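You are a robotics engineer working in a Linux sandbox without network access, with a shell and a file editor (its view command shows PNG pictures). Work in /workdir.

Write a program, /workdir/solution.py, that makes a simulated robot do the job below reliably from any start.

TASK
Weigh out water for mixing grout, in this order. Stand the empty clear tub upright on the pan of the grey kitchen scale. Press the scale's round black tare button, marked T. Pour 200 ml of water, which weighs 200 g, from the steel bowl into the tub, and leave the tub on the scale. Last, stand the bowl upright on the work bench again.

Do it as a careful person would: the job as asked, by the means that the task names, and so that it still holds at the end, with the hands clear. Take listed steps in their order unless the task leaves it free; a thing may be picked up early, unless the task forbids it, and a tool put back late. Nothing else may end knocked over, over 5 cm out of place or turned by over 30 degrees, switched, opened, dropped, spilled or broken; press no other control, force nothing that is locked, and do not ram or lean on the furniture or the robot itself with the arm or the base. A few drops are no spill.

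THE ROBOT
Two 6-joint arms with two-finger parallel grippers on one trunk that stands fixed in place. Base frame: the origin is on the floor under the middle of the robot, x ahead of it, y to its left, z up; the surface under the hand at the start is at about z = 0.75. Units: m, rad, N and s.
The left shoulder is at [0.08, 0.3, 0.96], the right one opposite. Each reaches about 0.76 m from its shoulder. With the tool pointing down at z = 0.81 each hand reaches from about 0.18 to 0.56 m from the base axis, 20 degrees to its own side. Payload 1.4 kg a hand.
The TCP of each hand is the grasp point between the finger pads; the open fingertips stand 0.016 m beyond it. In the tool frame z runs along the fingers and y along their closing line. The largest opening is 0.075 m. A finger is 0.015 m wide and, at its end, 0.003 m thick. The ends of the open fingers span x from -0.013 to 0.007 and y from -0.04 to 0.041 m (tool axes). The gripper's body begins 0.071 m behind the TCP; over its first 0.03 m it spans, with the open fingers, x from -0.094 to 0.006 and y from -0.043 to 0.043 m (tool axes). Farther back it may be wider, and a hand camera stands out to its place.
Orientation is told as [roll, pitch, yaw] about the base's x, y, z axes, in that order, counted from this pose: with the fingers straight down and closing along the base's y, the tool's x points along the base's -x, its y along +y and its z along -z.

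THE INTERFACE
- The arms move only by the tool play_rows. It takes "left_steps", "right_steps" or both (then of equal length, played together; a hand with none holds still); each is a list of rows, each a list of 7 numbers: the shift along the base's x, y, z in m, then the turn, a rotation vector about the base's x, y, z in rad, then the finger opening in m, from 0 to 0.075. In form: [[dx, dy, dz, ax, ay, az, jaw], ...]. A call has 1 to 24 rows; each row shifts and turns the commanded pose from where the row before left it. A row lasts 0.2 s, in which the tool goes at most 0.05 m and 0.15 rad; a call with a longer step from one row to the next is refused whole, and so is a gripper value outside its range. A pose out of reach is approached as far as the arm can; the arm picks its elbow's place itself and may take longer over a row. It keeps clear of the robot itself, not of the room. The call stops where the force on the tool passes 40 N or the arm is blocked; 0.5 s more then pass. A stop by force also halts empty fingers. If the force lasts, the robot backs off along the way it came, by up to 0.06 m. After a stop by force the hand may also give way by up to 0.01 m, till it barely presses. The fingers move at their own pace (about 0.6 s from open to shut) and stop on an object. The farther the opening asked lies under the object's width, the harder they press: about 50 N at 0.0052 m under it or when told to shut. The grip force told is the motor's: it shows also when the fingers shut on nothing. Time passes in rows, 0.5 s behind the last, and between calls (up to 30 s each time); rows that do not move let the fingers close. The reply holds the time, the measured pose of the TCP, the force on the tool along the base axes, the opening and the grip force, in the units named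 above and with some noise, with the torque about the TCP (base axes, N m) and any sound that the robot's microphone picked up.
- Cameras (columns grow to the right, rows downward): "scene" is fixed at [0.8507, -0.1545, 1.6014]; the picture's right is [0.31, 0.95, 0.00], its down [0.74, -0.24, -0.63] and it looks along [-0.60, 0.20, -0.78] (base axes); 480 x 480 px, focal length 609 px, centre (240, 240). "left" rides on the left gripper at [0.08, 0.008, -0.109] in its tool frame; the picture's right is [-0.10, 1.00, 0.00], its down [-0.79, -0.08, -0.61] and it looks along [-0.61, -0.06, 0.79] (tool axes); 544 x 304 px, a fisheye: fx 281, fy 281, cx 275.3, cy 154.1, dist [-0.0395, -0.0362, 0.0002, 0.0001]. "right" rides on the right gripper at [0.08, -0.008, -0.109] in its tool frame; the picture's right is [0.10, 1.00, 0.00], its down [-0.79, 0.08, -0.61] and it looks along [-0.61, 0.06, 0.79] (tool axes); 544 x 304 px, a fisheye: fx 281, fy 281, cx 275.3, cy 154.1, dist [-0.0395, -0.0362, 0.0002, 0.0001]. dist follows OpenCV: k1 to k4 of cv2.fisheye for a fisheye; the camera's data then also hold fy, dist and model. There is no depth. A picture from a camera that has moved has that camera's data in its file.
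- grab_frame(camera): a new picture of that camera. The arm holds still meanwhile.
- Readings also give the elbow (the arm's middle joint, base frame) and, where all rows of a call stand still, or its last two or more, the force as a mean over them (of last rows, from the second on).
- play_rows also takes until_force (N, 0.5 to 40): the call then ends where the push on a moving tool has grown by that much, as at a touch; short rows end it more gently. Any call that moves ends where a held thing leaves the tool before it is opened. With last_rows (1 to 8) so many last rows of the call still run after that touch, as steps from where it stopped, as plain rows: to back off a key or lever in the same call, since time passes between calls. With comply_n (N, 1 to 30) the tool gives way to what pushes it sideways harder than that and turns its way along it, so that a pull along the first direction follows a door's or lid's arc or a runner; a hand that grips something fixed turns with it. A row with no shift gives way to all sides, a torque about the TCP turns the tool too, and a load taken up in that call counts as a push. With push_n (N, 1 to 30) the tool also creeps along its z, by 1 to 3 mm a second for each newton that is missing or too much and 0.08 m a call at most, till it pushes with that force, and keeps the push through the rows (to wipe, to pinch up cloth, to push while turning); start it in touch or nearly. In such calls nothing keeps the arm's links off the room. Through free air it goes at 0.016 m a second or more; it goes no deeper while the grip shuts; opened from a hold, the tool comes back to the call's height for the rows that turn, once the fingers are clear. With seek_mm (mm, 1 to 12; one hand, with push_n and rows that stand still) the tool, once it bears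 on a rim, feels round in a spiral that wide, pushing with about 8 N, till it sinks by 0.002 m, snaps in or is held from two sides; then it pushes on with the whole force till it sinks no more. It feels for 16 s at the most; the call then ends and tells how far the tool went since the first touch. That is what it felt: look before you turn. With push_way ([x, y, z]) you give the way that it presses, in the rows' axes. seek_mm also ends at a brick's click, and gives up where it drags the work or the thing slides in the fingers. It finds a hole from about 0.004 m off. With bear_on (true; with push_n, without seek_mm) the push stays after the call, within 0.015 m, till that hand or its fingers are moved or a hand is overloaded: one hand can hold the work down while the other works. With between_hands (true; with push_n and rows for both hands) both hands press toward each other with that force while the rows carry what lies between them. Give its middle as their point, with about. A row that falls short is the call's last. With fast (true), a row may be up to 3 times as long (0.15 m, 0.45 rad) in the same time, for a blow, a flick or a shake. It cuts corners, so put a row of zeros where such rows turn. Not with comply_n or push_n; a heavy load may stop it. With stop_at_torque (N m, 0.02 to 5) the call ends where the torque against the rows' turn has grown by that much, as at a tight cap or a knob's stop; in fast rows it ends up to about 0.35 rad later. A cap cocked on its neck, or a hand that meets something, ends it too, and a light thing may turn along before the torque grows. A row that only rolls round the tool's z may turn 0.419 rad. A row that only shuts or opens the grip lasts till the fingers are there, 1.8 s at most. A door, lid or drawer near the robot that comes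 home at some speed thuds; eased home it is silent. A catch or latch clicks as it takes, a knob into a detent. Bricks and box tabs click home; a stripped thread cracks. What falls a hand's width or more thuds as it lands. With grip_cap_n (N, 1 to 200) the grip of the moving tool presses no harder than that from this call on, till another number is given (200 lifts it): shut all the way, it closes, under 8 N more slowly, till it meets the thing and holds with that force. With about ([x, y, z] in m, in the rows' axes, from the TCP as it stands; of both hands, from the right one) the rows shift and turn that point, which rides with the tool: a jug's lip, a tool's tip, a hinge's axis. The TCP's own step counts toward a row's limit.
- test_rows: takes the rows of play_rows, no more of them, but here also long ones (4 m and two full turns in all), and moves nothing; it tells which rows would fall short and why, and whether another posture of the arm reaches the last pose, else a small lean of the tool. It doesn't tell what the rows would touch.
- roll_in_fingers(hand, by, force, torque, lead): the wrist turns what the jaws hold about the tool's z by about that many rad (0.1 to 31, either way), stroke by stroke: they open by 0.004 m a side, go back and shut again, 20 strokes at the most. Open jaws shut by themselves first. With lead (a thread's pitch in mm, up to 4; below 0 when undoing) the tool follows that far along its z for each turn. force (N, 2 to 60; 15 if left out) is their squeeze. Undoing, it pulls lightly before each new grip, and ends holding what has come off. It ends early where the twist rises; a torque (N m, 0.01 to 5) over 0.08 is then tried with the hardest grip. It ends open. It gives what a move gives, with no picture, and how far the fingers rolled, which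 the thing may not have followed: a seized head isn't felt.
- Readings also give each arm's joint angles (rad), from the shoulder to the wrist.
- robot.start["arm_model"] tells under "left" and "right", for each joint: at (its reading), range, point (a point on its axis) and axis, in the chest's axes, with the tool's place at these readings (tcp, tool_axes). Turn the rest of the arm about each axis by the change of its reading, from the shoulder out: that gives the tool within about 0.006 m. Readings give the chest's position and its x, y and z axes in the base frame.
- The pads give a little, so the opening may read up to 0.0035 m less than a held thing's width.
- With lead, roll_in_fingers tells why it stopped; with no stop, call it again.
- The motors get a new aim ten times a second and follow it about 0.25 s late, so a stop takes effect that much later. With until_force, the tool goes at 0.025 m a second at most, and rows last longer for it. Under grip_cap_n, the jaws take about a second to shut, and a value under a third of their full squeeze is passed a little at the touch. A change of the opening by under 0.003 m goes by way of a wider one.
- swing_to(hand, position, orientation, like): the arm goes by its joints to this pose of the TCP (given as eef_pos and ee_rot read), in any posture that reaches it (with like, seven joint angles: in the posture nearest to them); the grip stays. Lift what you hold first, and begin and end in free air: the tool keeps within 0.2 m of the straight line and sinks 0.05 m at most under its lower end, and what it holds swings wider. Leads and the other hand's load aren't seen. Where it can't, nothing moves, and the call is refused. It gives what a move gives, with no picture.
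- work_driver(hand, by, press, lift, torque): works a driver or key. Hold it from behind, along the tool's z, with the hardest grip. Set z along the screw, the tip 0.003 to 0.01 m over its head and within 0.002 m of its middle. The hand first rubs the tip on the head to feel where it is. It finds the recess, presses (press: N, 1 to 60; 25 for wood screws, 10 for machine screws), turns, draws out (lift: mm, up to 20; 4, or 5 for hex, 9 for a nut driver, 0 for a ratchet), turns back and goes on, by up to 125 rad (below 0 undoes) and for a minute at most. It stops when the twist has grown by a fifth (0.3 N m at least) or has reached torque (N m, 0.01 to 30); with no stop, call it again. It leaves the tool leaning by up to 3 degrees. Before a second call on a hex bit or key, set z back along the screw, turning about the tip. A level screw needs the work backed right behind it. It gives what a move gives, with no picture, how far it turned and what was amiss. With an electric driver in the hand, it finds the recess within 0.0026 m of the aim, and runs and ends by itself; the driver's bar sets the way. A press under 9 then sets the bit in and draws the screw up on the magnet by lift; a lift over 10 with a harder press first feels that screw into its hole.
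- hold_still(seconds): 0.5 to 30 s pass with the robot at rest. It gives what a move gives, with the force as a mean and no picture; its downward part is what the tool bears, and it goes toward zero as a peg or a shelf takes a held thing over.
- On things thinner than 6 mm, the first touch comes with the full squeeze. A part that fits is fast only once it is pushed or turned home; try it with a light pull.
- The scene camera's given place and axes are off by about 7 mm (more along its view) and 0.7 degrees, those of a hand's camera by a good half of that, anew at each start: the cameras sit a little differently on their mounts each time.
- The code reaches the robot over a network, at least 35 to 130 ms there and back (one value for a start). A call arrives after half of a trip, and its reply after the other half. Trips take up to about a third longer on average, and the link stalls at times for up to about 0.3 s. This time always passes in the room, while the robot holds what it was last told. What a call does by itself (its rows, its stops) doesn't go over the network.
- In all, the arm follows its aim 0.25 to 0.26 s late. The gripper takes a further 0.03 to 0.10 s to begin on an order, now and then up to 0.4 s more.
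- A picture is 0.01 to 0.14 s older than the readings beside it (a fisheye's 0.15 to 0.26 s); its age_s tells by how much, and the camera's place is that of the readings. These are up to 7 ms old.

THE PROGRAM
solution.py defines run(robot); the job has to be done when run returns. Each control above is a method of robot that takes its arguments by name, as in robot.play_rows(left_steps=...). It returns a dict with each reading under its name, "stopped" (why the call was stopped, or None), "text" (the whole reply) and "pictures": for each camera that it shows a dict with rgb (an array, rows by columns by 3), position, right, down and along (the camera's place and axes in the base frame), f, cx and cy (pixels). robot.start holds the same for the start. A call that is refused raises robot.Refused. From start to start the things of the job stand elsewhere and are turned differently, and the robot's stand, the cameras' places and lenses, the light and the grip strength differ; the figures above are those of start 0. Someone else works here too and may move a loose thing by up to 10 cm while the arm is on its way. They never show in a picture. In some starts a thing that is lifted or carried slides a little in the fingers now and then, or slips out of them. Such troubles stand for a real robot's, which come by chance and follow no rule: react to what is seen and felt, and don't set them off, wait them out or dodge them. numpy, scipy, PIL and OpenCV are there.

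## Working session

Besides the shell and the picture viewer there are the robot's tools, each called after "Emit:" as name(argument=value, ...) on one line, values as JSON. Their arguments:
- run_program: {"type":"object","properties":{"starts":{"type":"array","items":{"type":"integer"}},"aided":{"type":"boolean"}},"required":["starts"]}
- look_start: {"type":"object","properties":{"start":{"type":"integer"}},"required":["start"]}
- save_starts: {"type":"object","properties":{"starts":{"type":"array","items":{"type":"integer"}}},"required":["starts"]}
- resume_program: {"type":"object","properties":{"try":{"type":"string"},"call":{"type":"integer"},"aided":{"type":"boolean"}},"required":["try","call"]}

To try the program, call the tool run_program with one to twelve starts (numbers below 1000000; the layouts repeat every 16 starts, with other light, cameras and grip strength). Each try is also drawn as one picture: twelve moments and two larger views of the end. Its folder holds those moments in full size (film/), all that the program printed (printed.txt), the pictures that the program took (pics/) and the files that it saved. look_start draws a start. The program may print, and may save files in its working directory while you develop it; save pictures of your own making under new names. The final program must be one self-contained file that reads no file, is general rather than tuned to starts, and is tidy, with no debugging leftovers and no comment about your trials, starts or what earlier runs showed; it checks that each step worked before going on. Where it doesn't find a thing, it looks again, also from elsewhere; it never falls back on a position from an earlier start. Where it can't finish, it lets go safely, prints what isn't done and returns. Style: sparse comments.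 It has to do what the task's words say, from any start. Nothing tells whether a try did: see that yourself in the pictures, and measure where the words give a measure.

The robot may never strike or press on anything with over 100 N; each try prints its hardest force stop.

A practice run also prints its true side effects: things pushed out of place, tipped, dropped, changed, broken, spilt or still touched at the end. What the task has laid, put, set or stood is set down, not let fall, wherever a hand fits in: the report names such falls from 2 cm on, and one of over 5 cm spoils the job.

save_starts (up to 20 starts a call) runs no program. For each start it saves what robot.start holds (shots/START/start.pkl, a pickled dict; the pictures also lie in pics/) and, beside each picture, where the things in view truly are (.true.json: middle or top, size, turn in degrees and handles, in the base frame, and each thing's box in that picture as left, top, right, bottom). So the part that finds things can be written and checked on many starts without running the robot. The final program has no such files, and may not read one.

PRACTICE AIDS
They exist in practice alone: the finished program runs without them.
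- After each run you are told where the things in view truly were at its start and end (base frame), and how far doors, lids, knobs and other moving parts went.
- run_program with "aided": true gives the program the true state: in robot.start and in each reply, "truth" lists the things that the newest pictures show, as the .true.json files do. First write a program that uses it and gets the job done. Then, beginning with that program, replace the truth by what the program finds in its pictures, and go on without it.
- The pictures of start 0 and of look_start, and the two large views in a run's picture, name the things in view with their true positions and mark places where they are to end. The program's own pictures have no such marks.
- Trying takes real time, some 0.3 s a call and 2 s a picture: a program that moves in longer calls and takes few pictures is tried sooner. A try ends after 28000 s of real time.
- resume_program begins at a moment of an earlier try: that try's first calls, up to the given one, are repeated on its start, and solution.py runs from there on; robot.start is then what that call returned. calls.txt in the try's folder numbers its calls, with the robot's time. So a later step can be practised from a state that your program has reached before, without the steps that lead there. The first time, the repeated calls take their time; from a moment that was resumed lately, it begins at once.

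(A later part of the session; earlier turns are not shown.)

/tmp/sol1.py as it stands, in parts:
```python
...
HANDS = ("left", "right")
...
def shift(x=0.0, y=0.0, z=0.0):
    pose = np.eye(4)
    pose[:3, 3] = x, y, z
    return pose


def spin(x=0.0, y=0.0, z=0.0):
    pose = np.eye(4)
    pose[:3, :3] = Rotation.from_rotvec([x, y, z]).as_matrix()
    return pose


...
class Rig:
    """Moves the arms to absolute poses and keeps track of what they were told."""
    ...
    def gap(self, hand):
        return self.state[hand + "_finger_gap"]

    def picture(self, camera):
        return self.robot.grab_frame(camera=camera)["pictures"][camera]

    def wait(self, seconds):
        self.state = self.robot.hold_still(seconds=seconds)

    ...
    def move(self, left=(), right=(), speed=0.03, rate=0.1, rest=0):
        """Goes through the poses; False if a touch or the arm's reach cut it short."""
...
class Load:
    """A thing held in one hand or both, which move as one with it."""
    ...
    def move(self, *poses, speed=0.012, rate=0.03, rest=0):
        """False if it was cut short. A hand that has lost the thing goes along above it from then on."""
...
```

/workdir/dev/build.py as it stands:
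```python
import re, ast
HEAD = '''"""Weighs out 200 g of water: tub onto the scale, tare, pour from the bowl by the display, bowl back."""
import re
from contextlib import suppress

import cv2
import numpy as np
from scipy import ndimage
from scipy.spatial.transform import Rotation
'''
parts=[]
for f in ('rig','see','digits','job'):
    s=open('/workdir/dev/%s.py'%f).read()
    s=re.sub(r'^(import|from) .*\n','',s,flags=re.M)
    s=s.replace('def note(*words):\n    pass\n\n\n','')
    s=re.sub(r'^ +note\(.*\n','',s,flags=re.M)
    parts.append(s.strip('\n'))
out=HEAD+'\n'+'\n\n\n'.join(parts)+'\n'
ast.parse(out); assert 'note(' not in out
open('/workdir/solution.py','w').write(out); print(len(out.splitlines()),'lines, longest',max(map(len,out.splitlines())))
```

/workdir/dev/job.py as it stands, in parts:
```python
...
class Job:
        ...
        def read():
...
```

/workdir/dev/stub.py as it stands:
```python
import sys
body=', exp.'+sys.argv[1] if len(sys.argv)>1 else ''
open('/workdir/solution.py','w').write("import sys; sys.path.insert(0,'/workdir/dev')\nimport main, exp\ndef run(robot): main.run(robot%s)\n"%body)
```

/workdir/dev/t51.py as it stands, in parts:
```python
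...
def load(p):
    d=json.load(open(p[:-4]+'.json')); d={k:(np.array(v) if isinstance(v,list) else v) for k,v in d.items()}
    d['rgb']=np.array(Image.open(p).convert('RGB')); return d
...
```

Emit:
run_program(starts=[4000,4001,4002,4003,4004,4005,4006,4007,4008,4009,4010,4011])

```text
start 4000: the program ran to its end; ended at 209 s after 152 calls; force stops 0; side effects: none; picture: runs/042_start4000/film.png
truly, at the start (base frame, m): reject tub middle [0.35, 0.26, 0.808], turned 41.0 degrees; kitchen scale pan top [0.438, -0.07, 0.768], turned -90.0 degrees; kitchen scale tare button middle [0.334, -0.125, 0.769], slid to -0.0 (shut 0.0, open 0.002); water bowl middle [0.333, -0.281, 0.795], turned 82.0 degrees; work bench top [0.598, 0.137, 0.75], turned -90.0 degrees; sponge middle [0.565, -0.425, 0.766]; mosaic sample board middle [0.595, -0.255, 0.756], turned -90.0 degrees; kitchen scale middle [0.42, -0.07, 0.759], turned -90.0 degrees; red cover mould middle [0.668, 0.235, 0.754], turned -90.0 degrees; marble tile middle [0.637, 0.489, 0.756], turned 97.0 degrees; marble tile middle [0.631, 0.54, 0.756], turned 7.0 degrees; marble tile middle [0.688, 0.495, 0.756], turned 97.0 degrees; marble tile middle [0.625, 0.591, 0.756], turned -83.0 degrees; marble tile middle [0.681, 0.546, 0.756], turned 97.0 degrees; marble tile middle [0.739, 0.501, 0.756], turned 7.0 degrees; marble tile middle [0.618, 0.641, 0.756], turned 7.0 degrees
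truly, at the end (base frame, m): reject tub middle [0.433, -0.068, 0.826], turned 91.0 degrees; kitchen scale pan top [0.438, -0.07, 0.768], turned -90.0 degrees; kitchen scale tare button middle [0.334, -0.125, 0.769], slid to -0.0 (shut 0.0, open 0.002); water bowl middle [0.382, -0.317, 0.795], turned 73.0 degrees; work bench top [0.598, 0.137, 0.75], turned -90.0 degrees; kitchen scale middle [0.42, -0.07, 0.759], turned -90.0 degrees; mosaic sample board middle [0.595, -0.255, 0.756], turned -90.0 degrees; sponge middle [0.565, -0.425, 0.766]; red cover mould middle [0.668, 0.235, 0.754], turned -90.0 degrees
truly, parts that move: kitchen scale tare button slides from 0 (shut) to 2 (open) mm: -0 at the start, -0 to 1.3 on the way, -0 at the end
The scale shows 199 g.

start 4001: the program ran to its end; ended at 207 s after 147 calls; force stops 0; side effects: none; picture: runs/042_start4001/film.png
truly, at the start (base frame, m): reject tub middle [0.35, 0.229, 0.808], turned -119.0 degrees; kitchen scale pan top [0.438, -0.02, 0.768], turned -90.0 degrees; kitchen scale tare button middle [0.334, -0.075, 0.769], slid to -0.0 (shut 0.0, open 0.002); water bowl middle [0.354, -0.302, 0.795], turned -131.0 degrees; work bench top [0.598, 0.187, 0.75], turned -90.0 degrees; sponge middle [0.565, -0.375, 0.766]; mosaic sample board middle [0.595, -0.205, 0.756], turned -90.0 degrees; red cover mould middle [0.668, 0.285, 0.754], turned -90.0 degrees; kitchen scale middle [0.42, -0.02, 0.759], turned -90.0 degrees; marble chip middle [0.725, -0.235, 0.752], turned -20.0 degrees; marble tile middle [0.637, 0.539, 0.756], turned 97.0 degrees; marble tile middle [0.631, 0.59, 0.756], turned 7.0 degrees; marble tile middle [0.688, 0.545, 0.756], turned 97.0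 degrees; marble tile middle [0.625, 0.641, 0.756], turned -83.0 degrees; marble tile middle [0.681, 0.596, 0.756], turned 97.0 degrees; marble tile middle [0.739, 0.551, 0.756], turned 7.0 degrees
truly, at the end (base frame, m): reject tub middle [0.434, -0.02, 0.826], turned -89.0 degrees; kitchen scale pan top [0.438, -0.02, 0.768], turned -90.0 degrees; kitchen scale tare button middle [0.334, -0.075, 0.769], slid to -0.0 (shut 0.0, open 0.002); water bowl middle [0.384, -0.246, 0.795], turned -137.0 degrees; work bench top [0.598, 0.187, 0.75], turned -90.0 degrees; kitchen scale middle [0.42, -0.02, 0.759], turned -90.0 degrees; mosaic sample board middle [0.595, -0.205, 0.756], turned -90.0 degrees; sponge middle [0.565, -0.375, 0.766]; red cover mould middle [0.668, 0.285, 0.754], turned -90.0 degrees
truly, parts that move: kitchen scale tare button slides from 0 (shut) to 2 (open) mm: -0 at the start, -0 to 2 on the way, -0 at the end
The scale shows 199 g.

start 4002: the program ran to its end; ended at 213 s after 149 calls; force stops 0; side effects: none; picture: runs/042_start4002/film.png
truly, at the start (base frame, m): reject tub middle [0.357, 0.291, 0.808], turned -129.0 degrees; kitchen scale pan top [0.438, -0.02, 0.768], turned -90.0 degrees; kitchen scale tare button middle [0.334, -0.075, 0.769], slid to -0.0 (shut 0.0, open 0.002); water bowl middle [0.385, -0.295, 0.795], turned 9.0 degrees; work bench top [0.598, 0.187, 0.75], turned -90.0 degrees; sponge middle [0.565, -0.375, 0.766]; mosaic sample board middle [0.595, -0.205, 0.756], turned -90.0 degrees; marble chip middle [0.515, -0.1, 0.752], turned 120.0 degrees; red cover mould middle [0.668, 0.285, 0.754], turned -90.0 degrees; kitchen scale middle [0.42, -0.02, 0.759], turned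 -90.0 degrees; marble tile middle [0.637, 0.539, 0.756], turned 97.0 degrees; marble tile middle [0.631, 0.59, 0.756], turned 7.0 degrees; marble tile middle [0.688, 0.545, 0.756], turned 97.0 degrees; marble tile middle [0.625, 0.641, 0.756], turned -83.0 degrees; marble tile middle [0.681, 0.596, 0.756], turned 97.0 degrees; marble tile middle [0.739, 0.551, 0.756], turned 7.0 degrees
truly, at the end (base frame, m): reject tub middle [0.433, -0.02, 0.826], turned -91.0 degrees; kitchen scale pan top [0.438, -0.02, 0.768], turned -90.0 degrees; kitchen scale tare button middle [0.334, -0.075, 0.769], slid to -0.0 (shut 0.0, open 0.002); water bowl middle [0.369, -0.25, 0.795], turned 14.0 degrees; work bench top [0.598, 0.187, 0.75], turned -90.0 degrees; kitchen scale middle [0.42, -0.02, 0.759], turned -90.0 degrees; mosaic sample board middle [0.595, -0.205, 0.756], turned -90.0 degrees; sponge middle [0.565, -0.375, 0.766]; red cover mould middle [0.668, 0.285, 0.754], turned -90.0 degrees
truly, parts that move: kitchen scale tare button slides from 0 (shut) to 2 (open) mm: -0 at the start, -0 to 1 on the way, -0 at the end
The scale shows 199 g.

start 4003: the program ran to its end; ended at 210 s after 140 calls; force stops 0; side effects: none; picture: runs/042_start4003/film.png
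truly, at the start (base frame, m): reject tub middle [0.337, 0.205, 0.808], turned 121.0 degrees; kitchen scale pan top [0.438, -0.02, 0.768], turned -90.0 degrees; kitchen scale tare button middle [0.334, -0.075, 0.769], slid to -0.0 (shut 0.0, open 0.002); water bowl middle [0.357, -0.229, 0.795], turned 171.0 degrees; work bench top [0.598, 0.187, 0.75], turned -90.0 degrees; sponge middle [0.565, -0.375, 0.766]; mosaic sample board middle [0.595, -0.205, 0.756], turned -90.0 degrees; red cover mould middle [0.668, 0.285, 0.754], turned -90.0 degrees; kitchen scale middle [0.42, -0.02, 0.759], turned -90.0 degrees; marble tile middle [0.637, 0.539, 0.756], turned 97.0 degrees; marble tile middle [0.631, 0.59, 0.756], turned 7.0 degrees; marble tile middle [0.688, 0.545, 0.756], turned 97.0 degrees; marble tile middle [0.625, 0.641, 0.756], turned -83.0 degrees; marble tile middle [0.681, 0.596, 0.756], turned 97.0 degrees; marble chip middle [0.74, -0.055, 0.752], turned -90.0 degrees; marble tile middle [0.739, 0.551, 0.756], turned 7.0 degrees
truly, at the end (base frame, m): reject tub middle [0.432, -0.018, 0.826], turned 90.0 degrees; kitchen scale pan top [0.438, -0.02, 0.768], turned -90.0 degrees; kitchen scale tare button middle [0.334, -0.075, 0.769], slid to -0.0 (shut 0.0, open 0.002); water bowl middle [0.366, -0.259, 0.795], turned 174.0 degrees; work bench top [0.598, 0.187, 0.75], turned -90.0 degrees; kitchen scale middle [0.42, -0.02, 0.759], turned -90.0 degrees; sponge middle [0.565, -0.375, 0.766]; mosaic sample board middle [0.595, -0.205, 0.756], turned -90.0 degrees; red cover mould middle [0.668, 0.285, 0.754], turned -90.0 degrees
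truly, parts that move: kitchen scale tare button slides from 0 (shut) to 2 (open) mm: -0 at the start, -0 to 1.2 on the way, -0 at the end
The scale shows 200 g.

start 4004: the program ran to its end; ended at 204 s after 145 calls; force stops 0; side effects: none; picture: runs/042_start4004/film.png
truly, at the start (base frame, m): reject tub middle [0.455, 0.301, 0.808], turned 71.0 degrees; kitchen scale pan top [0.538, -0.02, 0.768], turned -90.0 degrees; kitchen scale tare button middle [0.434, -0.075, 0.769], slid to -0.0 (shut 0.0, open 0.002); water bowl middle [0.423, -0.332, 0.795], turned 175.0 degrees; work bench top [0.698, 0.187, 0.75], turned -90.0 degrees; sponge middle [0.665, -0.375, 0.766]; kitchen scale middle [0.52, -0.02, 0.759], turned -90.0 degrees; mosaic sample board middle [0.695, -0.205, 0.756], turned -90.0 degrees; red cover mould middle [0.768, 0.285, 0.754], turned -90.0 degrees; marble tile middle [0.737, 0.539, 0.756], turned 97.0 degrees
truly, at the end (base frame, m): reject tub middle [0.536, -0.021, 0.826], turned 88.0 degrees; kitchen scale pan top [0.538, -0.02, 0.768], turned -90.0 degrees; kitchen scale tare button middle [0.434, -0.075, 0.769], slid to -0.0 (shut 0.0, open 0.002); water bowl middle [0.418, -0.257, 0.795], turned 178.0 degrees; work bench top [0.698, 0.187, 0.75], turned -90.0 degrees; kitchen scale middle [0.52, -0.02, 0.759], turned -90.0 degrees; red cover mould middle [0.768, 0.285, 0.754], turned -90.0 degrees; sponge middle [0.665, -0.375, 0.766]; mosaic sample board middle [0.695, -0.205, 0.756], turned -90.0 degrees
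truly, parts that move: kitchen scale tare button slides from 0 (shut) to 2 (open) mm: -0 at the start, -0 to 1.1 on the way, -0 at the end
The scale shows 199 g.

start 4005: the program ran to its end; ended at 221 s after 152 calls; force stops 0; side effects: none; picture: runs/042_start4005/film.png
truly, at the start (base frame, m): reject tub middle [0.388, 0.177, 0.808], turned 55.0 degrees; kitchen scale pan top [0.488, -0.07, 0.768], turned -90.0 degrees; kitchen scale tare button middle [0.384, -0.125, 0.769], slid to -0.0 (shut 0.0, open 0.002); water bowl middle [0.441, -0.415, 0.795], turned -93.0 degrees; work bench top [0.648, 0.137, 0.75], turned -90.0 degrees; kitchen scale middle [0.47, -0.07, 0.759], turned -90.0 degrees; sponge middle [0.615, -0.425, 0.766]; mosaic sample board middle [0.645, -0.255, 0.756], turned -90.0 degrees; red cover mould middle [0.718, 0.235, 0.754], turned -90.0 degrees; marble tile middle [0.687, 0.489, 0.756], turned 97.0 degrees; marble tile middle [0.681, 0.54, 0.756], turned 7.0 degrees; marble chip middle [0.775, -0.285, 0.752], turned -20.0 degrees; marble tile middle [0.738, 0.495, 0.756], turned 97.0 degrees; marble tile middle [0.675, 0.591, 0.756], turned -83.0 degrees; marble tile middle [0.731, 0.546, 0.756], turned 97.0 degrees
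truly, at the end (base frame, m): reject tub middle [0.487, -0.074, 0.826], turned 89.0 degrees; kitchen scale pan top [0.488, -0.07, 0.768], turned -90.0 degrees; kitchen scale tare button middle [0.384, -0.125, 0.769], slid to -0.0 (shut 0.0, open 0.002); water bowl middle [0.39, -0.308, 0.795], turned -98.0 degrees; work bench top [0.648, 0.137, 0.75], turned -90.0 degrees; kitchen scale middle [0.47, -0.07, 0.759], turned -90.0 degrees; sponge middle [0.615, -0.425, 0.766]; mosaic sample board middle [0.645, -0.255, 0.756], turned -90.0 degrees; red cover mould middle [0.718, 0.235, 0.754], turned -90.0 degrees
truly, parts that move: kitchen scale tare button slides from 0 (shut) to 2 (open) mm: -0 at the start, -0 to 1.9 on the way, -0 at the end
The scale shows 199 g.

start 4006: the program ran to its end; ended at 198 s after 138 calls; force stops 0; side effects: none; picture: runs/042_start4006/film.png
truly, at the start (base frame, m): reject tub middle [0.399, 0.267, 0.808], turned -134.0 degrees; kitchen scale pan top [0.488, -0.07, 0.768], turned -90.0 degrees; kitchen scale tare button middle [0.384, -0.125, 0.769], slid to -0.0 (shut 0.0, open 0.002); water bowl middle [0.369, -0.323, 0.795], turned -88.0 degrees; work bench top [0.648, 0.137, 0.75], turned -90.0 degrees; kitchen scale middle [0.47, -0.07, 0.759], turned -90.0 degrees; sponge middle [0.615, -0.425, 0.766]; mosaic sample board middle [0.645, -0.255, 0.756], turned -90.0 degrees; red cover mould middle [0.718, 0.235, 0.754], turned -90.0 degrees; marble tile middle [0.687, 0.489, 0.756], turned 97.0 degrees; marble tile middle [0.681, 0.54, 0.756], turned 7.0 degrees; marble tile middle [0.738, 0.495, 0.756], turned 97.0 degrees; marble tile middle [0.675, 0.591, 0.756], turned -83.0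 degrees; marble tile middle [0.731, 0.546, 0.756], turned 97.0 degrees
truly, at the end (base frame, m): reject tub middle [0.486, -0.07, 0.826], turned -89.0 degrees; kitchen scale pan top [0.488, -0.07, 0.768], turned -90.0 degrees; kitchen scale tare button middle [0.384, -0.125, 0.769], slid to -0.0 (shut 0.0, open 0.002); water bowl middle [0.368, -0.325, 0.795], turned -91.0 degrees; work bench top [0.648, 0.137, 0.75], turned -90.0 degrees; kitchen scale middle [0.47, -0.07, 0.759], turned -90.0 degrees; sponge middle [0.615, -0.425, 0.766]; mosaic sample board middle [0.645, -0.255, 0.756], turned -90.0 degrees; red cover mould middle [0.718, 0.235, 0.754], turned -90.0 degrees
truly, parts that move: kitchen scale tare button slides from 0 (shut) to 2 (open) mm: -0 at the start, -0 to 1.5 on the way, -0 at the end
The scale shows 201 g.

start 4007: the program ran to its end; ended at 212 s after 143 calls; force stops 0; side effects: none; picture: runs/042_start4007/film.png
truly, at the start (base frame, m): reject tub middle [0.396, 0.247, 0.808], turned 101.0 degrees; kitchen scale pan top [0.488, -0.07, 0.768], turned -90.0 degrees; kitchen scale tare button middle [0.384, -0.125, 0.769], slid to -0.0 (shut 0.0, open 0.002); water bowl middle [0.391, -0.335, 0.795], turned 73.0 degrees; work bench top [0.648, 0.137, 0.75], turned -90.0 degrees; kitchen scale middle [0.47, -0.07, 0.759], turned -90.0 degrees; sponge middle [0.615, -0.425, 0.766]; mosaic sample board middle [0.645, -0.255, 0.756], turned -90.0 degrees; red cover mould middle [0.718, 0.235, 0.754], turned -90.0 degrees; marble tile middle [0.687, 0.489, 0.756], turned 97.0 degrees; marble tile middle [0.681, 0.54, 0.756], turned 7.0 degrees; marble tile middle [0.738, 0.495, 0.756], turned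 97.0 degrees; marble tile middle [0.675, 0.591, 0.756], turned -83.0 degrees; marble tile middle [0.731, 0.546, 0.756], turned 97.0 degrees
truly, at the end (base frame, m): reject tub middle [0.484, -0.07, 0.826], turned 91.0 degrees; kitchen scale pan top [0.488, -0.07, 0.768], turned -90.0 degrees; kitchen scale tare button middle [0.384, -0.125, 0.769], slid to -0.0 (shut 0.0, open 0.002); water bowl middle [0.373, -0.316, 0.795], turned 71.0 degrees; work bench top [0.648, 0.137, 0.75], turned -90.0 degrees; kitchen scale middle [0.47, -0.07, 0.759], turned -90.0 degrees; sponge middle [0.615, -0.425, 0.766]; mosaic sample board middle [0.645, -0.255, 0.756], turned -90.0 degrees; red cover mould middle [0.718, 0.235, 0.754], turned -90.0 degrees
truly, parts that move: kitchen scale tare button slides from 0 (shut) to 2 (open) mm: -0 at the start, -0 to 1.7 on the way, -0 at the end
The scale shows 201 g.

start 4008: the program ran to its end; ended at 184 s after 134 calls; force stops 0; side effects: none; picture: runs/042_start4008/film.png
truly, at the start (base frame, m): reject tub middle [0.309, 0.18, 0.808], turned 90.0 degrees; kitchen scale pan top [0.438, -0.02, 0.768], turned -90.0 degrees; kitchen scale tare button middle [0.334, -0.075, 0.769], slid to -0.0 (shut 0.0, open 0.002); water bowl middle [0.367, -0.269, 0.795], turned -28.0 degrees; work bench top [0.598, 0.187, 0.75], turned -90.0 degrees; sponge middle [0.565, -0.375, 0.766]; mosaic sample board middle [0.595, -0.205, 0.756], turned -90.0 degrees; marble chip middle [0.515, -0.1, 0.752], turned 120.0 degrees; red cover mould middle [0.668, 0.285, 0.754], turned -90.0 degrees; kitchen scale middle [0.42, -0.02, 0.759], turned -90.0 degrees; marble chip middle [0.725, -0.235, 0.752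], turned -20.0 degrees; marble tile middle [0.637, 0.539, 0.756], turned 97.0 degrees; marble tile middle [0.631, 0.59, 0.756], turned 7.0 degrees; marble tile middle [0.688, 0.545, 0.756], turned 97.0 degrees; marble tile middle [0.625, 0.641, 0.756], turned -83.0 degrees; marble tile middle [0.681, 0.596, 0.756], turned 97.0 degrees
truly, at the end (base frame, m): reject tub middle [0.438, -0.021, 0.826], turned 89.0 degrees; kitchen scale pan top [0.438, -0.02, 0.768], turned -90.0 degrees; kitchen scale tare button middle [0.334, -0.075, 0.769], slid to -0.0 (shut 0.0, open 0.002); water bowl middle [0.384, -0.27, 0.795], turned -26.0 degrees; work bench top [0.598, 0.187, 0.75], turned -90.0 degrees; kitchen scale middle [0.42, -0.02, 0.759], turned -90.0 degrees; sponge middle [0.565, -0.375, 0.766]; mosaic sample board middle [0.595, -0.205, 0.756], turned -90.0 degrees; red cover mould middle [0.668, 0.285, 0.754], turned -90.0 degrees
truly, parts that move: kitchen scale tare button slides from 0 (shut) to 2 (open) mm: -0 at the start, -0 to 1 on the way, -0 at the end
The scale shows 201 g.

start 4009: the program ran to its end; ended at 201 s after 147 calls; force stops 0; side effects: none; picture: runs/042_start4009/film.png
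truly, at the start (base frame, m): reject tub middle [0.332, 0.146, 0.808], turned 161.0 degrees; kitchen scale pan top [0.438, -0.07, 0.768], turned -90.0 degrees; kitchen scale tare button middle [0.334, -0.125, 0.769], slid to -0.0 (shut 0.0, open 0.002); water bowl middle [0.364, -0.355, 0.795], turned -26.0 degrees; work bench top [0.598, 0.137, 0.75], turned -90.0 degrees; sponge middle [0.565, -0.425, 0.766]; mosaic sample board middle [0.595, -0.255, 0.756], turned -90.0 degrees; kitchen scale middle [0.42, -0.07, 0.759], turned -90.0 degrees; red cover mould middle [0.668, 0.235, 0.754], turned -90.0 degrees; marble tile middle [0.637, 0.489, 0.756], turned 97.0 degrees; marble tile middle [0.631, 0.54, 0.756], turned 7.0 degrees; marble tile middle [0.688, 0.495, 0.756], turned 97.0 degrees; marble tile middle [0.625, 0.591, 0.756], turned -83.0 degrees; marble tile middle [0.681, 0.546, 0.756], turned 97.0 degrees; marble tile middle [0.739, 0.501, 0.756], turned 7.0 degrees; marble chip middle [0.74, -0.105, 0.752], turned -90.0 degrees
truly, at the end (base frame, m): reject tub middle [0.434, -0.068, 0.826], turned 179.0 degrees; kitchen scale pan top [0.438, -0.07, 0.768], turned -90.0 degrees; kitchen scale tare button middle [0.334, -0.125, 0.769], slid to -0.0 (shut 0.0, open 0.002); water bowl middle [0.377, -0.317, 0.795], turned -27.0 degrees; work bench top [0.598, 0.137, 0.75], turned -90.0 degrees; kitchen scale middle [0.42, -0.07, 0.759], turned -90.0 degrees; sponge middle [0.565, -0.425, 0.766]; mosaic sample board middle [0.595, -0.255, 0.756], turned -90.0 degrees; red cover mould middle [0.668, 0.235, 0.754], turned -90.0 degrees
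truly, parts that move: kitchen scale tare button slides from 0 (shut) to 2 (open) mm: -0 at the start, -0 to 2 on the way, -0 at the end
The scale shows 199 g.

start 4010: the program ran to its end; ended at 216 s after 159 calls; force stops 0; side effects: none; picture: runs/042_start4010/film.png
truly, at the start (base frame, m): reject tub middle [0.407, 0.198, 0.808], turned -170.0 degrees; kitchen scale pan top [0.488, -0.02, 0.768], turned -90.0 degrees; kitchen scale tare button middle [0.384, -0.075, 0.769], slid to -0.0 (shut 0.0, open 0.002); water bowl middle [0.405, -0.262, 0.795], turned -106.0 degrees; work bench top [0.648, 0.187, 0.75], turned -90.0 degrees; sponge middle [0.615, -0.375, 0.766]; mosaic sample board middle [0.645, -0.205, 0.756], turned -90.0 degrees; kitchen scale middle [0.47, -0.02, 0.759], turned -90.0 degrees; red cover mould middle [0.718, 0.285, 0.754], turned -90.0 degrees; marble tile middle [0.687, 0.539, 0.756], turned 97.0 degrees; marble chip middle [0.775, -0.235, 0.752], turned -20.0 degrees; marble tile middle [0.681, 0.59, 0.756], turned 7.0 degrees; marble tile middle [0.738, 0.545, 0.756], turned 97.0 degrees
truly, at the end (base frame, m): reject tub middle [0.485, -0.023, 0.826], turned -180.0 degrees; kitchen scale pan top [0.488, -0.02, 0.768], turned -90.0 degrees; kitchen scale tare button middle [0.384, -0.075, 0.769], slid to -0.0 (shut 0.0, open 0.002); water bowl middle [0.389, -0.262, 0.795], turned -118.0 degrees; work bench top [0.648, 0.187, 0.75], turned -90.0 degrees; kitchen scale middle [0.47, -0.02, 0.759], turned -90.0 degrees; red cover mould middle [0.718, 0.285, 0.754], turned -90.0 degrees; sponge middle [0.615, -0.375, 0.766]; mosaic sample board middle [0.645, -0.205, 0.756], turned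 -90.0 degrees
truly, parts that move: kitchen scale tare button slides from 0 (shut) to 2 (open) mm: -0 at the start, -0 to 1.1 on the way, -0 at the end
The scale shows 198 g.

start 4011: the program ran to its end; ended at 303 s after 204 calls; force stops 0; side effects: none; picture: runs/042_start4011/film.png
truly, at the start (base frame, m): reject tub middle [0.363, 0.233, 0.808], turned 49.0 degrees; kitchen scale pan top [0.438, -0.02, 0.768], turned -90.0 degrees; kitchen scale tare button middle [0.334, -0.075, 0.769], slid to -0.0 (shut 0.0, open 0.002); water bowl middle [0.379, -0.296, 0.795], turned 173.0 degrees; work bench top [0.598, 0.187, 0.75], turned -90.0 degrees; sponge middle [0.565, -0.375, 0.766]; mosaic sample board middle [0.595, -0.205, 0.756], turned -90.0 degrees; marble chip middle [0.515, -0.1, 0.752], turned 120.0 degrees; red cover mould middle [0.668, 0.285, 0.754], turned -90.0 degrees; kitchen scale middle [0.42, -0.02, 0.759], turned -90.0 degrees; marble tile middle [0.637, 0.539, 0.756], turned 97.0 degrees; marble tile middle [0.631, 0.59, 0.756], turned 7.0 degrees; marble tile middle [0.688, 0.545, 0.756], turned 97.0 degrees; marble tile middle [0.625, 0.641, 0.756], turned -83.0 degrees; marble tile middle [0.681, 0.596, 0.756], turned 97.0 degrees; marble tile middle [0.739, 0.551, 0.756], turned 7.0 degrees
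truly, at the end (base frame, m): reject tub middle [0.436, -0.016, 0.826], turned 89.0 degrees; kitchen scale pan top [0.438, -0.02, 0.768], turned -90.0 degrees; kitchen scale tare button middle [0.334, -0.075, 0.769], slid to -0.0 (shut 0.0, open 0.002); water bowl middle [0.387, -0.265, 0.795], turned 142.0 degrees; work bench top [0.598, 0.187, 0.75], turned -90.0 degrees; kitchen scale middle [0.42, -0.02, 0.759], turned -90.0 degrees; sponge middle [0.565, -0.375, 0.766]; mosaic sample board middle [0.595, -0.205, 0.756], turned -90.0 degrees; red cover mould middle [0.668, 0.285, 0.754], turned -90.0 degrees
truly, parts that move: kitchen scale tare button slides from 0 (shut) to 2 (open) mm: -0 at the start, -0 to 0.9 on the way, -0 at the end
The scale shows 199 g.
```

```bash
cd /workdir/dev; cp ../solution.py old/solution_v2.py; python sheet.py /tmp/sheet042.png 042; for d in ../runs/042_*; do echo -n "$(basename $d) "; awk '{printf "%s", substr($4,1,1)}' $d/calls.txt; echo; done; awk '$1>=60 && $1<=125 {printf "%s:%s:%s ", $1,$2,substr($4,1,4)}' ../runs/042_start4011/calls.txt | fold -w 200
```

```text
042_start4000 ppgggtpggtppppggpggpggpppppppgggpgpppppppgggtppgppppppppppppgggtppggppppppppgpppppggpgpgpgpgpgpgpgpgpgpgpgpgpgpgpgphgpgpgpgpgpgpgpgpgphgpppppppppppppggg
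042_start4001 ppgggtpggtppppggpggpggpppppppgggpgppppppgggtppgppppppppppppgggtppggppppppppgpppppggpgpgpgpgpgpgpgpgpgpgpgpgpgpgpgpgpgphgpgpgpgpgphgpppppppppppppggg
042_start4002 ppgggtpggtppppggpggpggpppppppgggpgppppppppgggtppgppppppppppppgggtppggppppppppgpppppggpgpgpgpgpgpgpgpgpgpgpgpgpgpgpgphgpgpgpgpgpgpgphgpppppppppppppggg
042_start4003 ppgggtpggtppppggpggpggpppppppgggpgpppppppgggtppgppppppppppppgggtppggppppppppgpppppggpgpgpgpgpgpgpgpgpgpgpgphgpgpgpgpgpgpgphgpppppppppppppggg
042_start4004 ppgggtpggtppppggpggpggpppppppgggpgppppppgggtppgppppppppppppgggtppggppppppppgpppppggpgpgpgpgpgpgpgpgpgpgpgpgpgphgpgpgpgpgpgpgpgphgpppppppppppppggg
042_start4005 ppgggtpggtppppggpggpggpppppppgggpgpppppppgggtppgppppppppppppgggtppggppppppppgpppppggpgpgpgpgpgpgpgpgpgpgpgpgpgpgpgpgpgphgpgpgpgpgpgpgphgpppppppppppppggg
042_start4006 ppgggtpggtppppggpggpggpppppppgggpgpppppppgggtppggppppppppgpppppggpgpgpgpgpgpgpgpgpgpgpgpgpgpgpgpgpgphgpgpgpgpgpgpgpgpgphgppppppppppppppggg
042_start4007 ppgggtpggtppppggpggpggpppppppgggpgppppppppgggtppgppppppppppppgggtppggppppppppgpppppggpgpgpgpgpgpgpgpgpgpgpgpgphgpgpgpgpgpgpgphgpppppppppppppggg
042_start4008 ppgggtpggtppppggpggpggpppppppgggpgpppppppppgggtppggppppppppgpppppggpgpgpgpgpgpgpgpgpgpgpgpgpgpgpgphgpgpgpgpgpgpgpgphgppppppppppppppggg
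042_start4009 ppgggtpggtppppggpggpggpppppppgggpgppppppppgggtppgppppppppppppgggtppggppppppppgpppppggpgpgpgpgpgpgpgpgpgpgpgpgpgpgpgphgpgpgpgpgpgphgpppppppppppppggg
042_start4010 ppgggtpggtppppggpggpggpppppppgggpgppppppgggtppgppppppppppppgggtppggppppppppgpppppggpgpgpgpgpgpgpgpgpgpgpgpgpgpgpgpgpgpgphgpgpgpgpgphgpppppppppppppgggpgpgpgpgpg
042_start4011 ppgggtpggtppppggpggpggpppppppgggpgpppppppgggtppgppppppppppppgggtppggpppppppppppppppppssppgggpgggtppgppppppppppppgggtppggppppppppgpppppggpgpgpgpgpgpgpgpgpgpgpgpgpgpgpgphgpgpgpgpgpgpgpgpgphgpppppppppppppggg
60:115.0:play 61:115.1:grab 62:115.2:grab 63:115.3:grab 64:118.0:test 65:122.4:play 66:123.6:play 67:123.7:grab 68:124.5:grab 69:127.2:play 70:129.6:play 71:131.0:play 72:132.7:play 73:134.9:play 74:1
36.1:play 75:138.1:play 76:142.1:play 77:144.5:play 78:146.3:play 79:147.1:play 80:151.2:play 81:152.8:play 82:153.8:play 83:158.8:play 84:160.6:play 85:162.8:play 86:163.7:swin 87:164.5:swin 88:167.3
:play 89:170.2:play 90:170.2:grab 91:170.3:grab 92:170.4:grab 93:176.8:play 94:176.8:grab 95:176.9:grab 96:177.0:grab 97:179.7:test 98:181.7:play 99:182.9:play 100:183.0:grab 101:185.1:play 102:187.5:
play 103:188.7:play 104:189.7:play 105:191.3:play 106:192.5:play 107:194.1:play 108:195.7:play 109:198.8:play 110:199.8:play 111:202.0:play 112:204.0:play 113:204.1:grab 114:204.2:grab 115:204.3:grab 
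116:207.8:test 117:212.2:play 118:213.4:play 119:213.5:grab 120:214.7:grab 121:217.4:play 122:219.8:play 123:221.0:play 124:222.0:play 125:224.2:play 
```

View /tmp/sheet042.png

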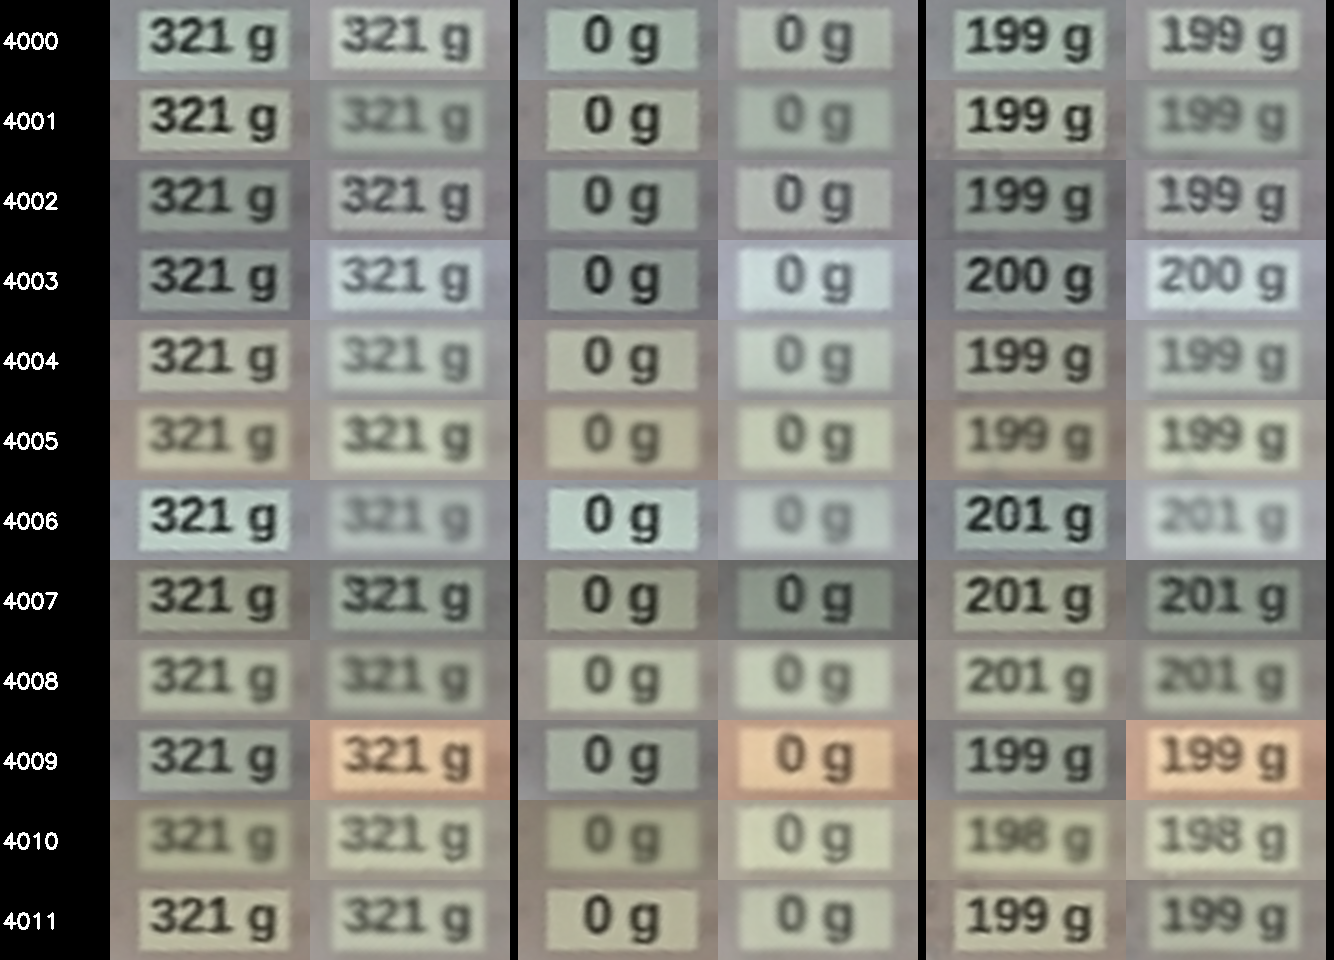

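View /workdir/runs/042_start4011/film.png

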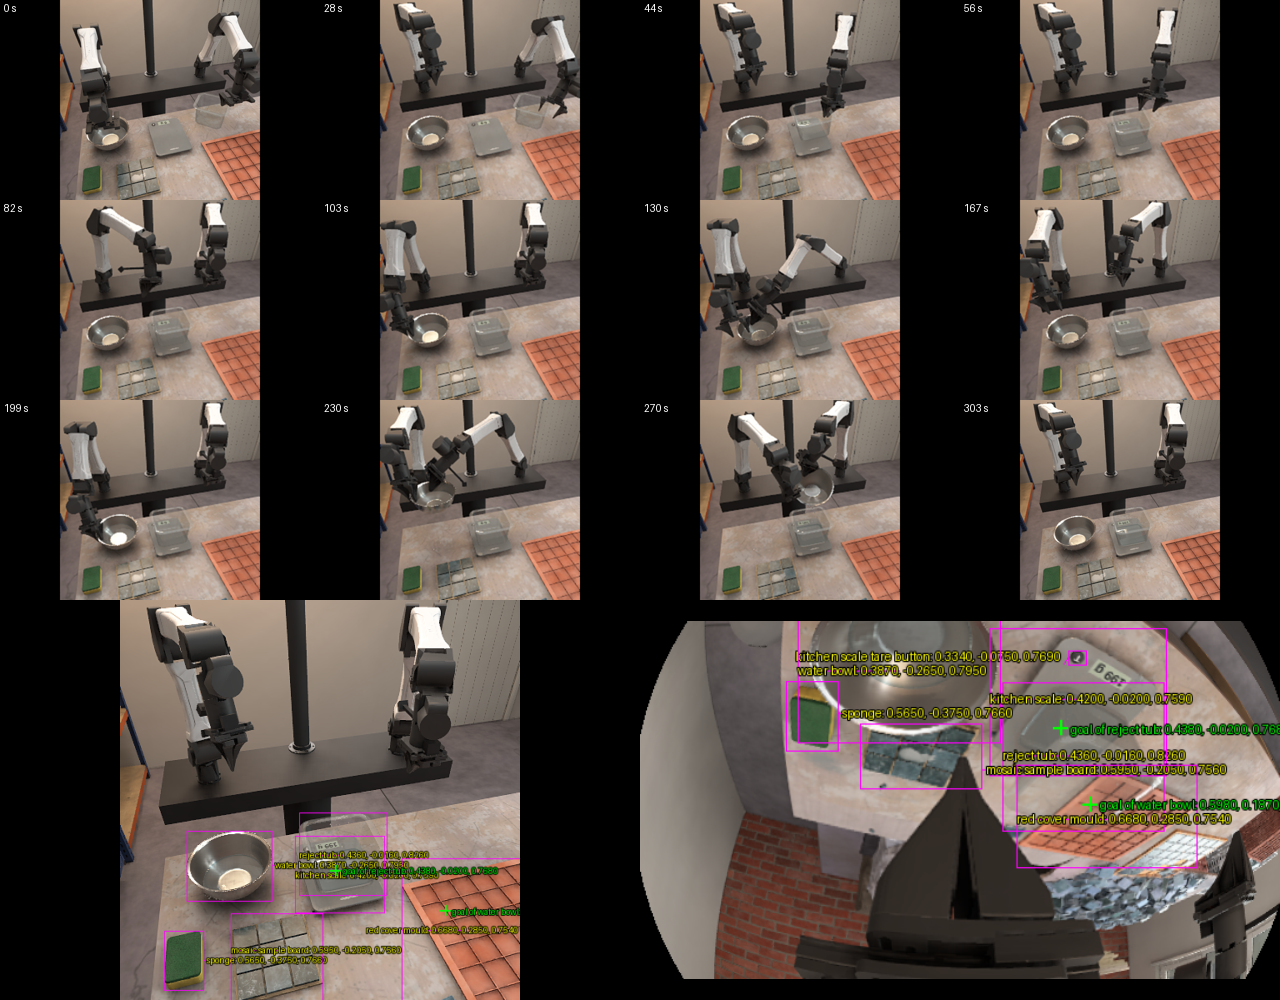

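```bash
cd /workdir; cat > solution.py <<'EOF'
def run(robot):
    print(robot.start["text"])
    r = robot.grab_frame(camera="scene")
    for t in r.get("truth", []):
        if t["name"].startswith(("water", "reject")):
            print(t)
EOF
```

```text
(no output)
```

Emit:
resume_program(try="042_start4011", call=75, aided=true)

```text
start 4011: the program ran to its end; ended at 137 s after 1 calls; force stops 0; side effects: spilled 8 ml or g; water bowl is still touched; something was spilt; picture: runs/043_start4011/film.png
truly, at the start (base frame, m): reject tub middle [0.363, 0.233, 0.808], turned 49.0 degrees; kitchen scale pan top [0.438, -0.02, 0.768], turned -90.0 degrees; kitchen scale tare button middle [0.334, -0.075, 0.769], slid to -0.0 (shut 0.0, open 0.002); water bowl middle [0.379, -0.296, 0.795], turned 173.0 degrees; work bench top [0.598, 0.187, 0.75], turned -90.0 degrees; sponge middle [0.565, -0.375, 0.766]; mosaic sample board middle [0.595, -0.205, 0.756], turned -90.0 degrees; marble chip middle [0.515, -0.1, 0.752], turned 120.0 degrees; red cover mould middle [0.668, 0.285, 0.754], turned -90.0 degrees; kitchen scale middle [0.42, -0.02, 0.759], turned -90.0 degrees; marble tile middle [0.637, 0.539, 0.756], turned 97.0 degrees; marble tile middle [0.631, 0.59, 0.756], turned 7.0 degrees; marble tile middle [0.688, 0.545, 0.756], turned 97.0 degrees; marble tile middle [0.625, 0.641, 0.756], turned -83.0 degrees; marble tile middle [0.681, 0.596, 0.756], turned 97.0 degrees; marble tile middle [0.739, 0.551, 0.756], turned 7.0 degrees
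truly, at the end (base frame, m): reject tub middle [0.438, -0.02, 0.826], turned 88.0 degrees; kitchen scale pan top [0.438, -0.02, 0.768], turned -90.0 degrees; kitchen scale tare button middle [0.334, -0.075, 0.769], slid to -0.0 (shut 0.0, open 0.002); water bowl middle [0.325, -0.207, 0.802], turned 167.0 degrees; work bench top [0.598, 0.187, 0.75], turned -90.0 degrees; kitchen scale middle [0.42, -0.02, 0.759], turned -90.0 degrees; sponge middle [0.565, -0.375, 0.766]; mosaic sample board middle [0.595, -0.205, 0.756], turned -90.0 degrees
truly, parts that move: kitchen scale tare button slides from 0 (shut) to 2 (open) mm: -0 at the start, -0 to 0.4 on the way, -0 at the end
t: 136.9
left_eef_pos: [0.2454, -0.2091, 0.828]
left_ee_rot: [0.036, -0.698, -1.719]
left_contact_force: [-3.4, 6.2, 0.5]
left_moment: [0.02, 0.09, 0.08]
left_finger_gap: 0.0165
left_gripper_force: 53.3
left_joint angles: [1.159, 0.766, 0.0, 1.484, 0.257, 1.257, -0.442]
left_elbow: [0.142, 0.1123, 1.1494]
right_eef_pos: [0.3447, -0.3262, 0.9238]
right_ee_rot: [0.239, -0.595, -0.159]
right_contact_force: [0.5, -0.5, 1.1]
right_moment: [0.0, 0.09, -0.04]
right_finger_gap: 0.0
right_gripper_force: 41.9
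right_joint angles: [-0.246, -0.269, 0.0, 2.363, 0.475, 1.283, -0.075]
right_elbow: [0.0104, -0.2867, 1.2129]
left joints allow a turn about the tool's z of: [1.571, -2.618]
right joints allow a turn about the tool's z of: [2.269, -2.094]
chest position: [0.0001, -0.0, 0.9602]
chest axes: [[1.0, 0.0, 0.0], [0.0, 1.0, 0.0], [0.0, 0.0, 1.0]]
stopped in row 7 (right hand): the held thing left the tool; the commanded pose is now the measured one
{'name': 'reject tub', 'centre': [0.438, -0.02, 0.826], 'size': [0.176, 0.162, 0.116], 'yaw': 88.0, 'tilt': 0, 'foot_top_z': [0.768, 0.884]}
{'name': 'water bowl', 'centre': [0.325, -0.207, 0.802], 'size': [0.19, 0.187, 0.09], 'yaw': 167.0, 'tilt': 15, 'foot_top_z': [0.723, 0.88]}
```

```bash
cd /workdir; python dev/build.py; cmp solution.py dev/old/solution_v2.py && cmp solution.py runs/042_start4011/solution.py && echo restored
```

```text
1006 lines, longest 120
restored
```

```bash
cd /workdir/dev; cat >> exp.py <<'EOF'
def level(robot):
    back,bearing,speed=map(float,open('/workdir/dev/level.txt').read().split())
    rig=Rig(robot); rig.jaw=dict.fromkeys(HANDS,0.0)
    def tell(tag):
        rig.picture('scene'); b=robot.truth['water bowl']
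        print(tag,rig.state['t'],b['centre'],'tilt',b['tilt'],*[(h[0],rig.state[h+'_eef_pos'][2],rig.gap(h),rig.state[h+'_contact_force'][2]) for h in HANDS],rig.state['stopped'] or '')
    tell('start'); c=robot.truth['water bowl']['centre']
    B=shift(c[0],c[1],c[2]-0.045)@spin(z=-0.55); load=Load(rig,B,HANDS)
    L=spin(z=bearing)@spin(y=-back)@spin(z=-bearing)
    if back: load.move(B@L,speed=0.006,rate=0.02,rest=1); tell('levelled')
    load.move(shift(-0.04,0.02,0.135)@B@L,speed=speed,rest=1); tell('lifted')
    rig.wait(1.5); tell('rest')
EOF
python stub.py level; echo "0 0.8 0.012" > level.txt
```

```text
(no output)
```

Emit:
resume_program(try="042_start4011", call=74, aided=true)

```text
start 4011: the program ran to its end; ended at 139 s after 5 calls; force stops 0; side effects: spilled 5 ml or g; water bowl is still touched; something was spilt; picture: runs/044_start4011/film.png
truly, at the start (base frame, m): reject tub middle [0.363, 0.233, 0.808], turned 49.0 degrees; kitchen scale pan top [0.438, -0.02, 0.768], turned -90.0 degrees; kitchen scale tare button middle [0.334, -0.075, 0.769], slid to -0.0 (shut 0.0, open 0.002); water bowl middle [0.379, -0.296, 0.795], turned 173.0 degrees; work bench top [0.598, 0.187, 0.75], turned -90.0 degrees; sponge middle [0.565, -0.375, 0.766]; mosaic sample board middle [0.595, -0.205, 0.756], turned -90.0 degrees; marble chip middle [0.515, -0.1, 0.752], turned 120.0 degrees; red cover mould middle [0.668, 0.285, 0.754], turned -90.0 degrees; kitchen scale middle [0.42, -0.02, 0.759], turned -90.0 degrees; marble tile middle [0.637, 0.539, 0.756], turned 97.0 degrees; marble tile middle [0.631, 0.59, 0.756], turned 7.0 degrees; marble tile middle [0.688, 0.545, 0.756], turned 97.0 degrees; marble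 tile middle [0.625, 0.641, 0.756], turned -83.0 degrees; marble tile middle [0.681, 0.596, 0.756], turned 97.0 degrees; marble tile middle [0.739, 0.551, 0.756], turned 7.0 degrees
truly, at the end (base frame, m): reject tub middle [0.438, -0.02, 0.826], turned 88.0 degrees; kitchen scale pan top [0.438, -0.02, 0.768], turned -90.0 degrees; kitchen scale tare button middle [0.334, -0.075, 0.769], slid to -0.0 (shut 0.0, open 0.002); water bowl middle [0.324, -0.205, 0.802], turned 167.0 degrees; work bench top [0.598, 0.187, 0.75], turned -90.0 degrees; kitchen scale middle [0.42, -0.02, 0.759], turned -90.0 degrees; sponge middle [0.565, -0.375, 0.766]; mosaic sample board middle [0.595, -0.205, 0.756], turned -90.0 degrees
truly, parts that move: kitchen scale tare button slides from 0 (shut) to 2 (open) mm: -0 at the start, -0 to 0.4 on the way, -0 at the end
start 134.9 [0.369, -0.266, 0.829] tilt 1 ('l', 0.8467, 0.0165, -2.2) ('r', 0.845, 0.015, -10.5) 
lifted 137.1 [0.324, -0.204, 0.802] tilt 16 ('l', 0.829, 0.0164, -1.3) ('r', 0.9261, 0.0003, 0.8) stopped in row 8 (right hand): the held thing left the tool; the commanded pose is now the measured one
rest 139.2 [0.324, -0.205, 0.802] tilt 16 ('l', 0.829, 0.0163, -1.5) ('r', 0.926, 0.0003, 0.7)
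```

```bash
cd /workdir/dev; echo "0.12 0.8 0.012" > level.txt
```

```text
(no output)
```

Emit:
resume_program(try="042_start4011", call=74, aided=true)

```text
start 4011: the program ran to its end; ended at 141 s after 7 calls; force stops 0; side effects: water bowl is still touched; picture: runs/045_start4011/film.png
truly, at the start (base frame, m): reject tub middle [0.363, 0.233, 0.808], turned 49.0 degrees; kitchen scale pan top [0.438, -0.02, 0.768], turned -90.0 degrees; kitchen scale tare button middle [0.334, -0.075, 0.769], slid to -0.0 (shut 0.0, open 0.002); water bowl middle [0.379, -0.296, 0.795], turned 173.0 degrees; work bench top [0.598, 0.187, 0.75], turned -90.0 degrees; sponge middle [0.565, -0.375, 0.766]; mosaic sample board middle [0.595, -0.205, 0.756], turned -90.0 degrees; marble chip middle [0.515, -0.1, 0.752], turned 120.0 degrees; red cover mould middle [0.668, 0.285, 0.754], turned -90.0 degrees; kitchen scale middle [0.42, -0.02, 0.759], turned -90.0 degrees; marble tile middle [0.637, 0.539, 0.756], turned 97.0 degrees; marble tile middle [0.631, 0.59, 0.756], turned 7.0 degrees; marble tile middle [0.688, 0.545, 0.756], turned 97.0 degrees; marble tile middle [0.625, 0.641, 0.756], turned -83.0 degrees; marble tile middle [0.681, 0.596, 0.756], turned 97.0 degrees; marble tile middle [0.739, 0.551, 0.756], turned 7.0 degrees
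truly, at the end (base frame, m): reject tub middle [0.438, -0.02, 0.826], turned 88.0 degrees; kitchen scale pan top [0.438, -0.02, 0.768], turned -90.0 degrees; water bowl middle [0.324, -0.213, 0.8], turned 164.0 degrees; work bench top [0.598, 0.187, 0.75], turned -90.0 degrees; kitchen scale middle [0.42, -0.02, 0.759], turned -90.0 degrees; sponge middle [0.565, -0.375, 0.766]; mosaic sample board middle [0.595, -0.205, 0.756], turned -90.0 degrees
truly, parts that move: kitchen scale tare button slides from 0 (shut) to 2 (open) mm: -0 at the start, -0 to -0 on the way, -0 at the end
start 134.9 [0.369, -0.266, 0.829] tilt 1 ('l', 0.8467, 0.0165, -2.2) ('r', 0.845, 0.015, -10.5) 
levelled 137.1 [0.365, -0.265, 0.833] tilt 6 ('l', 0.8403, 0.0164, -0.5) ('r', 0.8449, 0.0149, -6.6) 
lifted 139.0 [0.323, -0.213, 0.8] tilt 10 ('l', 0.8185, 0.0154, 0.5) ('r', 0.9147, 0.0, 0.7) stopped in row 7 (right hand): the held thing left the tool; the commanded pose is now the measured one
rest 141.2 [0.324, -0.213, 0.8] tilt 10 ('l', 0.8185, 0.0153, -0.6) ('r', 0.9146, 0.0, 0.4)
```

```bash
cd /workdir; cat solution.py; ls runs | tail -5; cat dev/level.txt; echo "0.12 1.26 0.012" > dev/level.txt; ls -la dev/old/solution_v2.py
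```

```text
import sys; sys.path.insert(0,'/workdir/dev')
import main, exp
def run(robot): main.run(robot, exp.level)
042_start4010
042_start4011
043_start4011
044_start4011
045_start4011
0.12 0.8 0.012
-rw-r--r-- 1 agent agent 47929 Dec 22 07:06 dev/old/solution_v2.py
```

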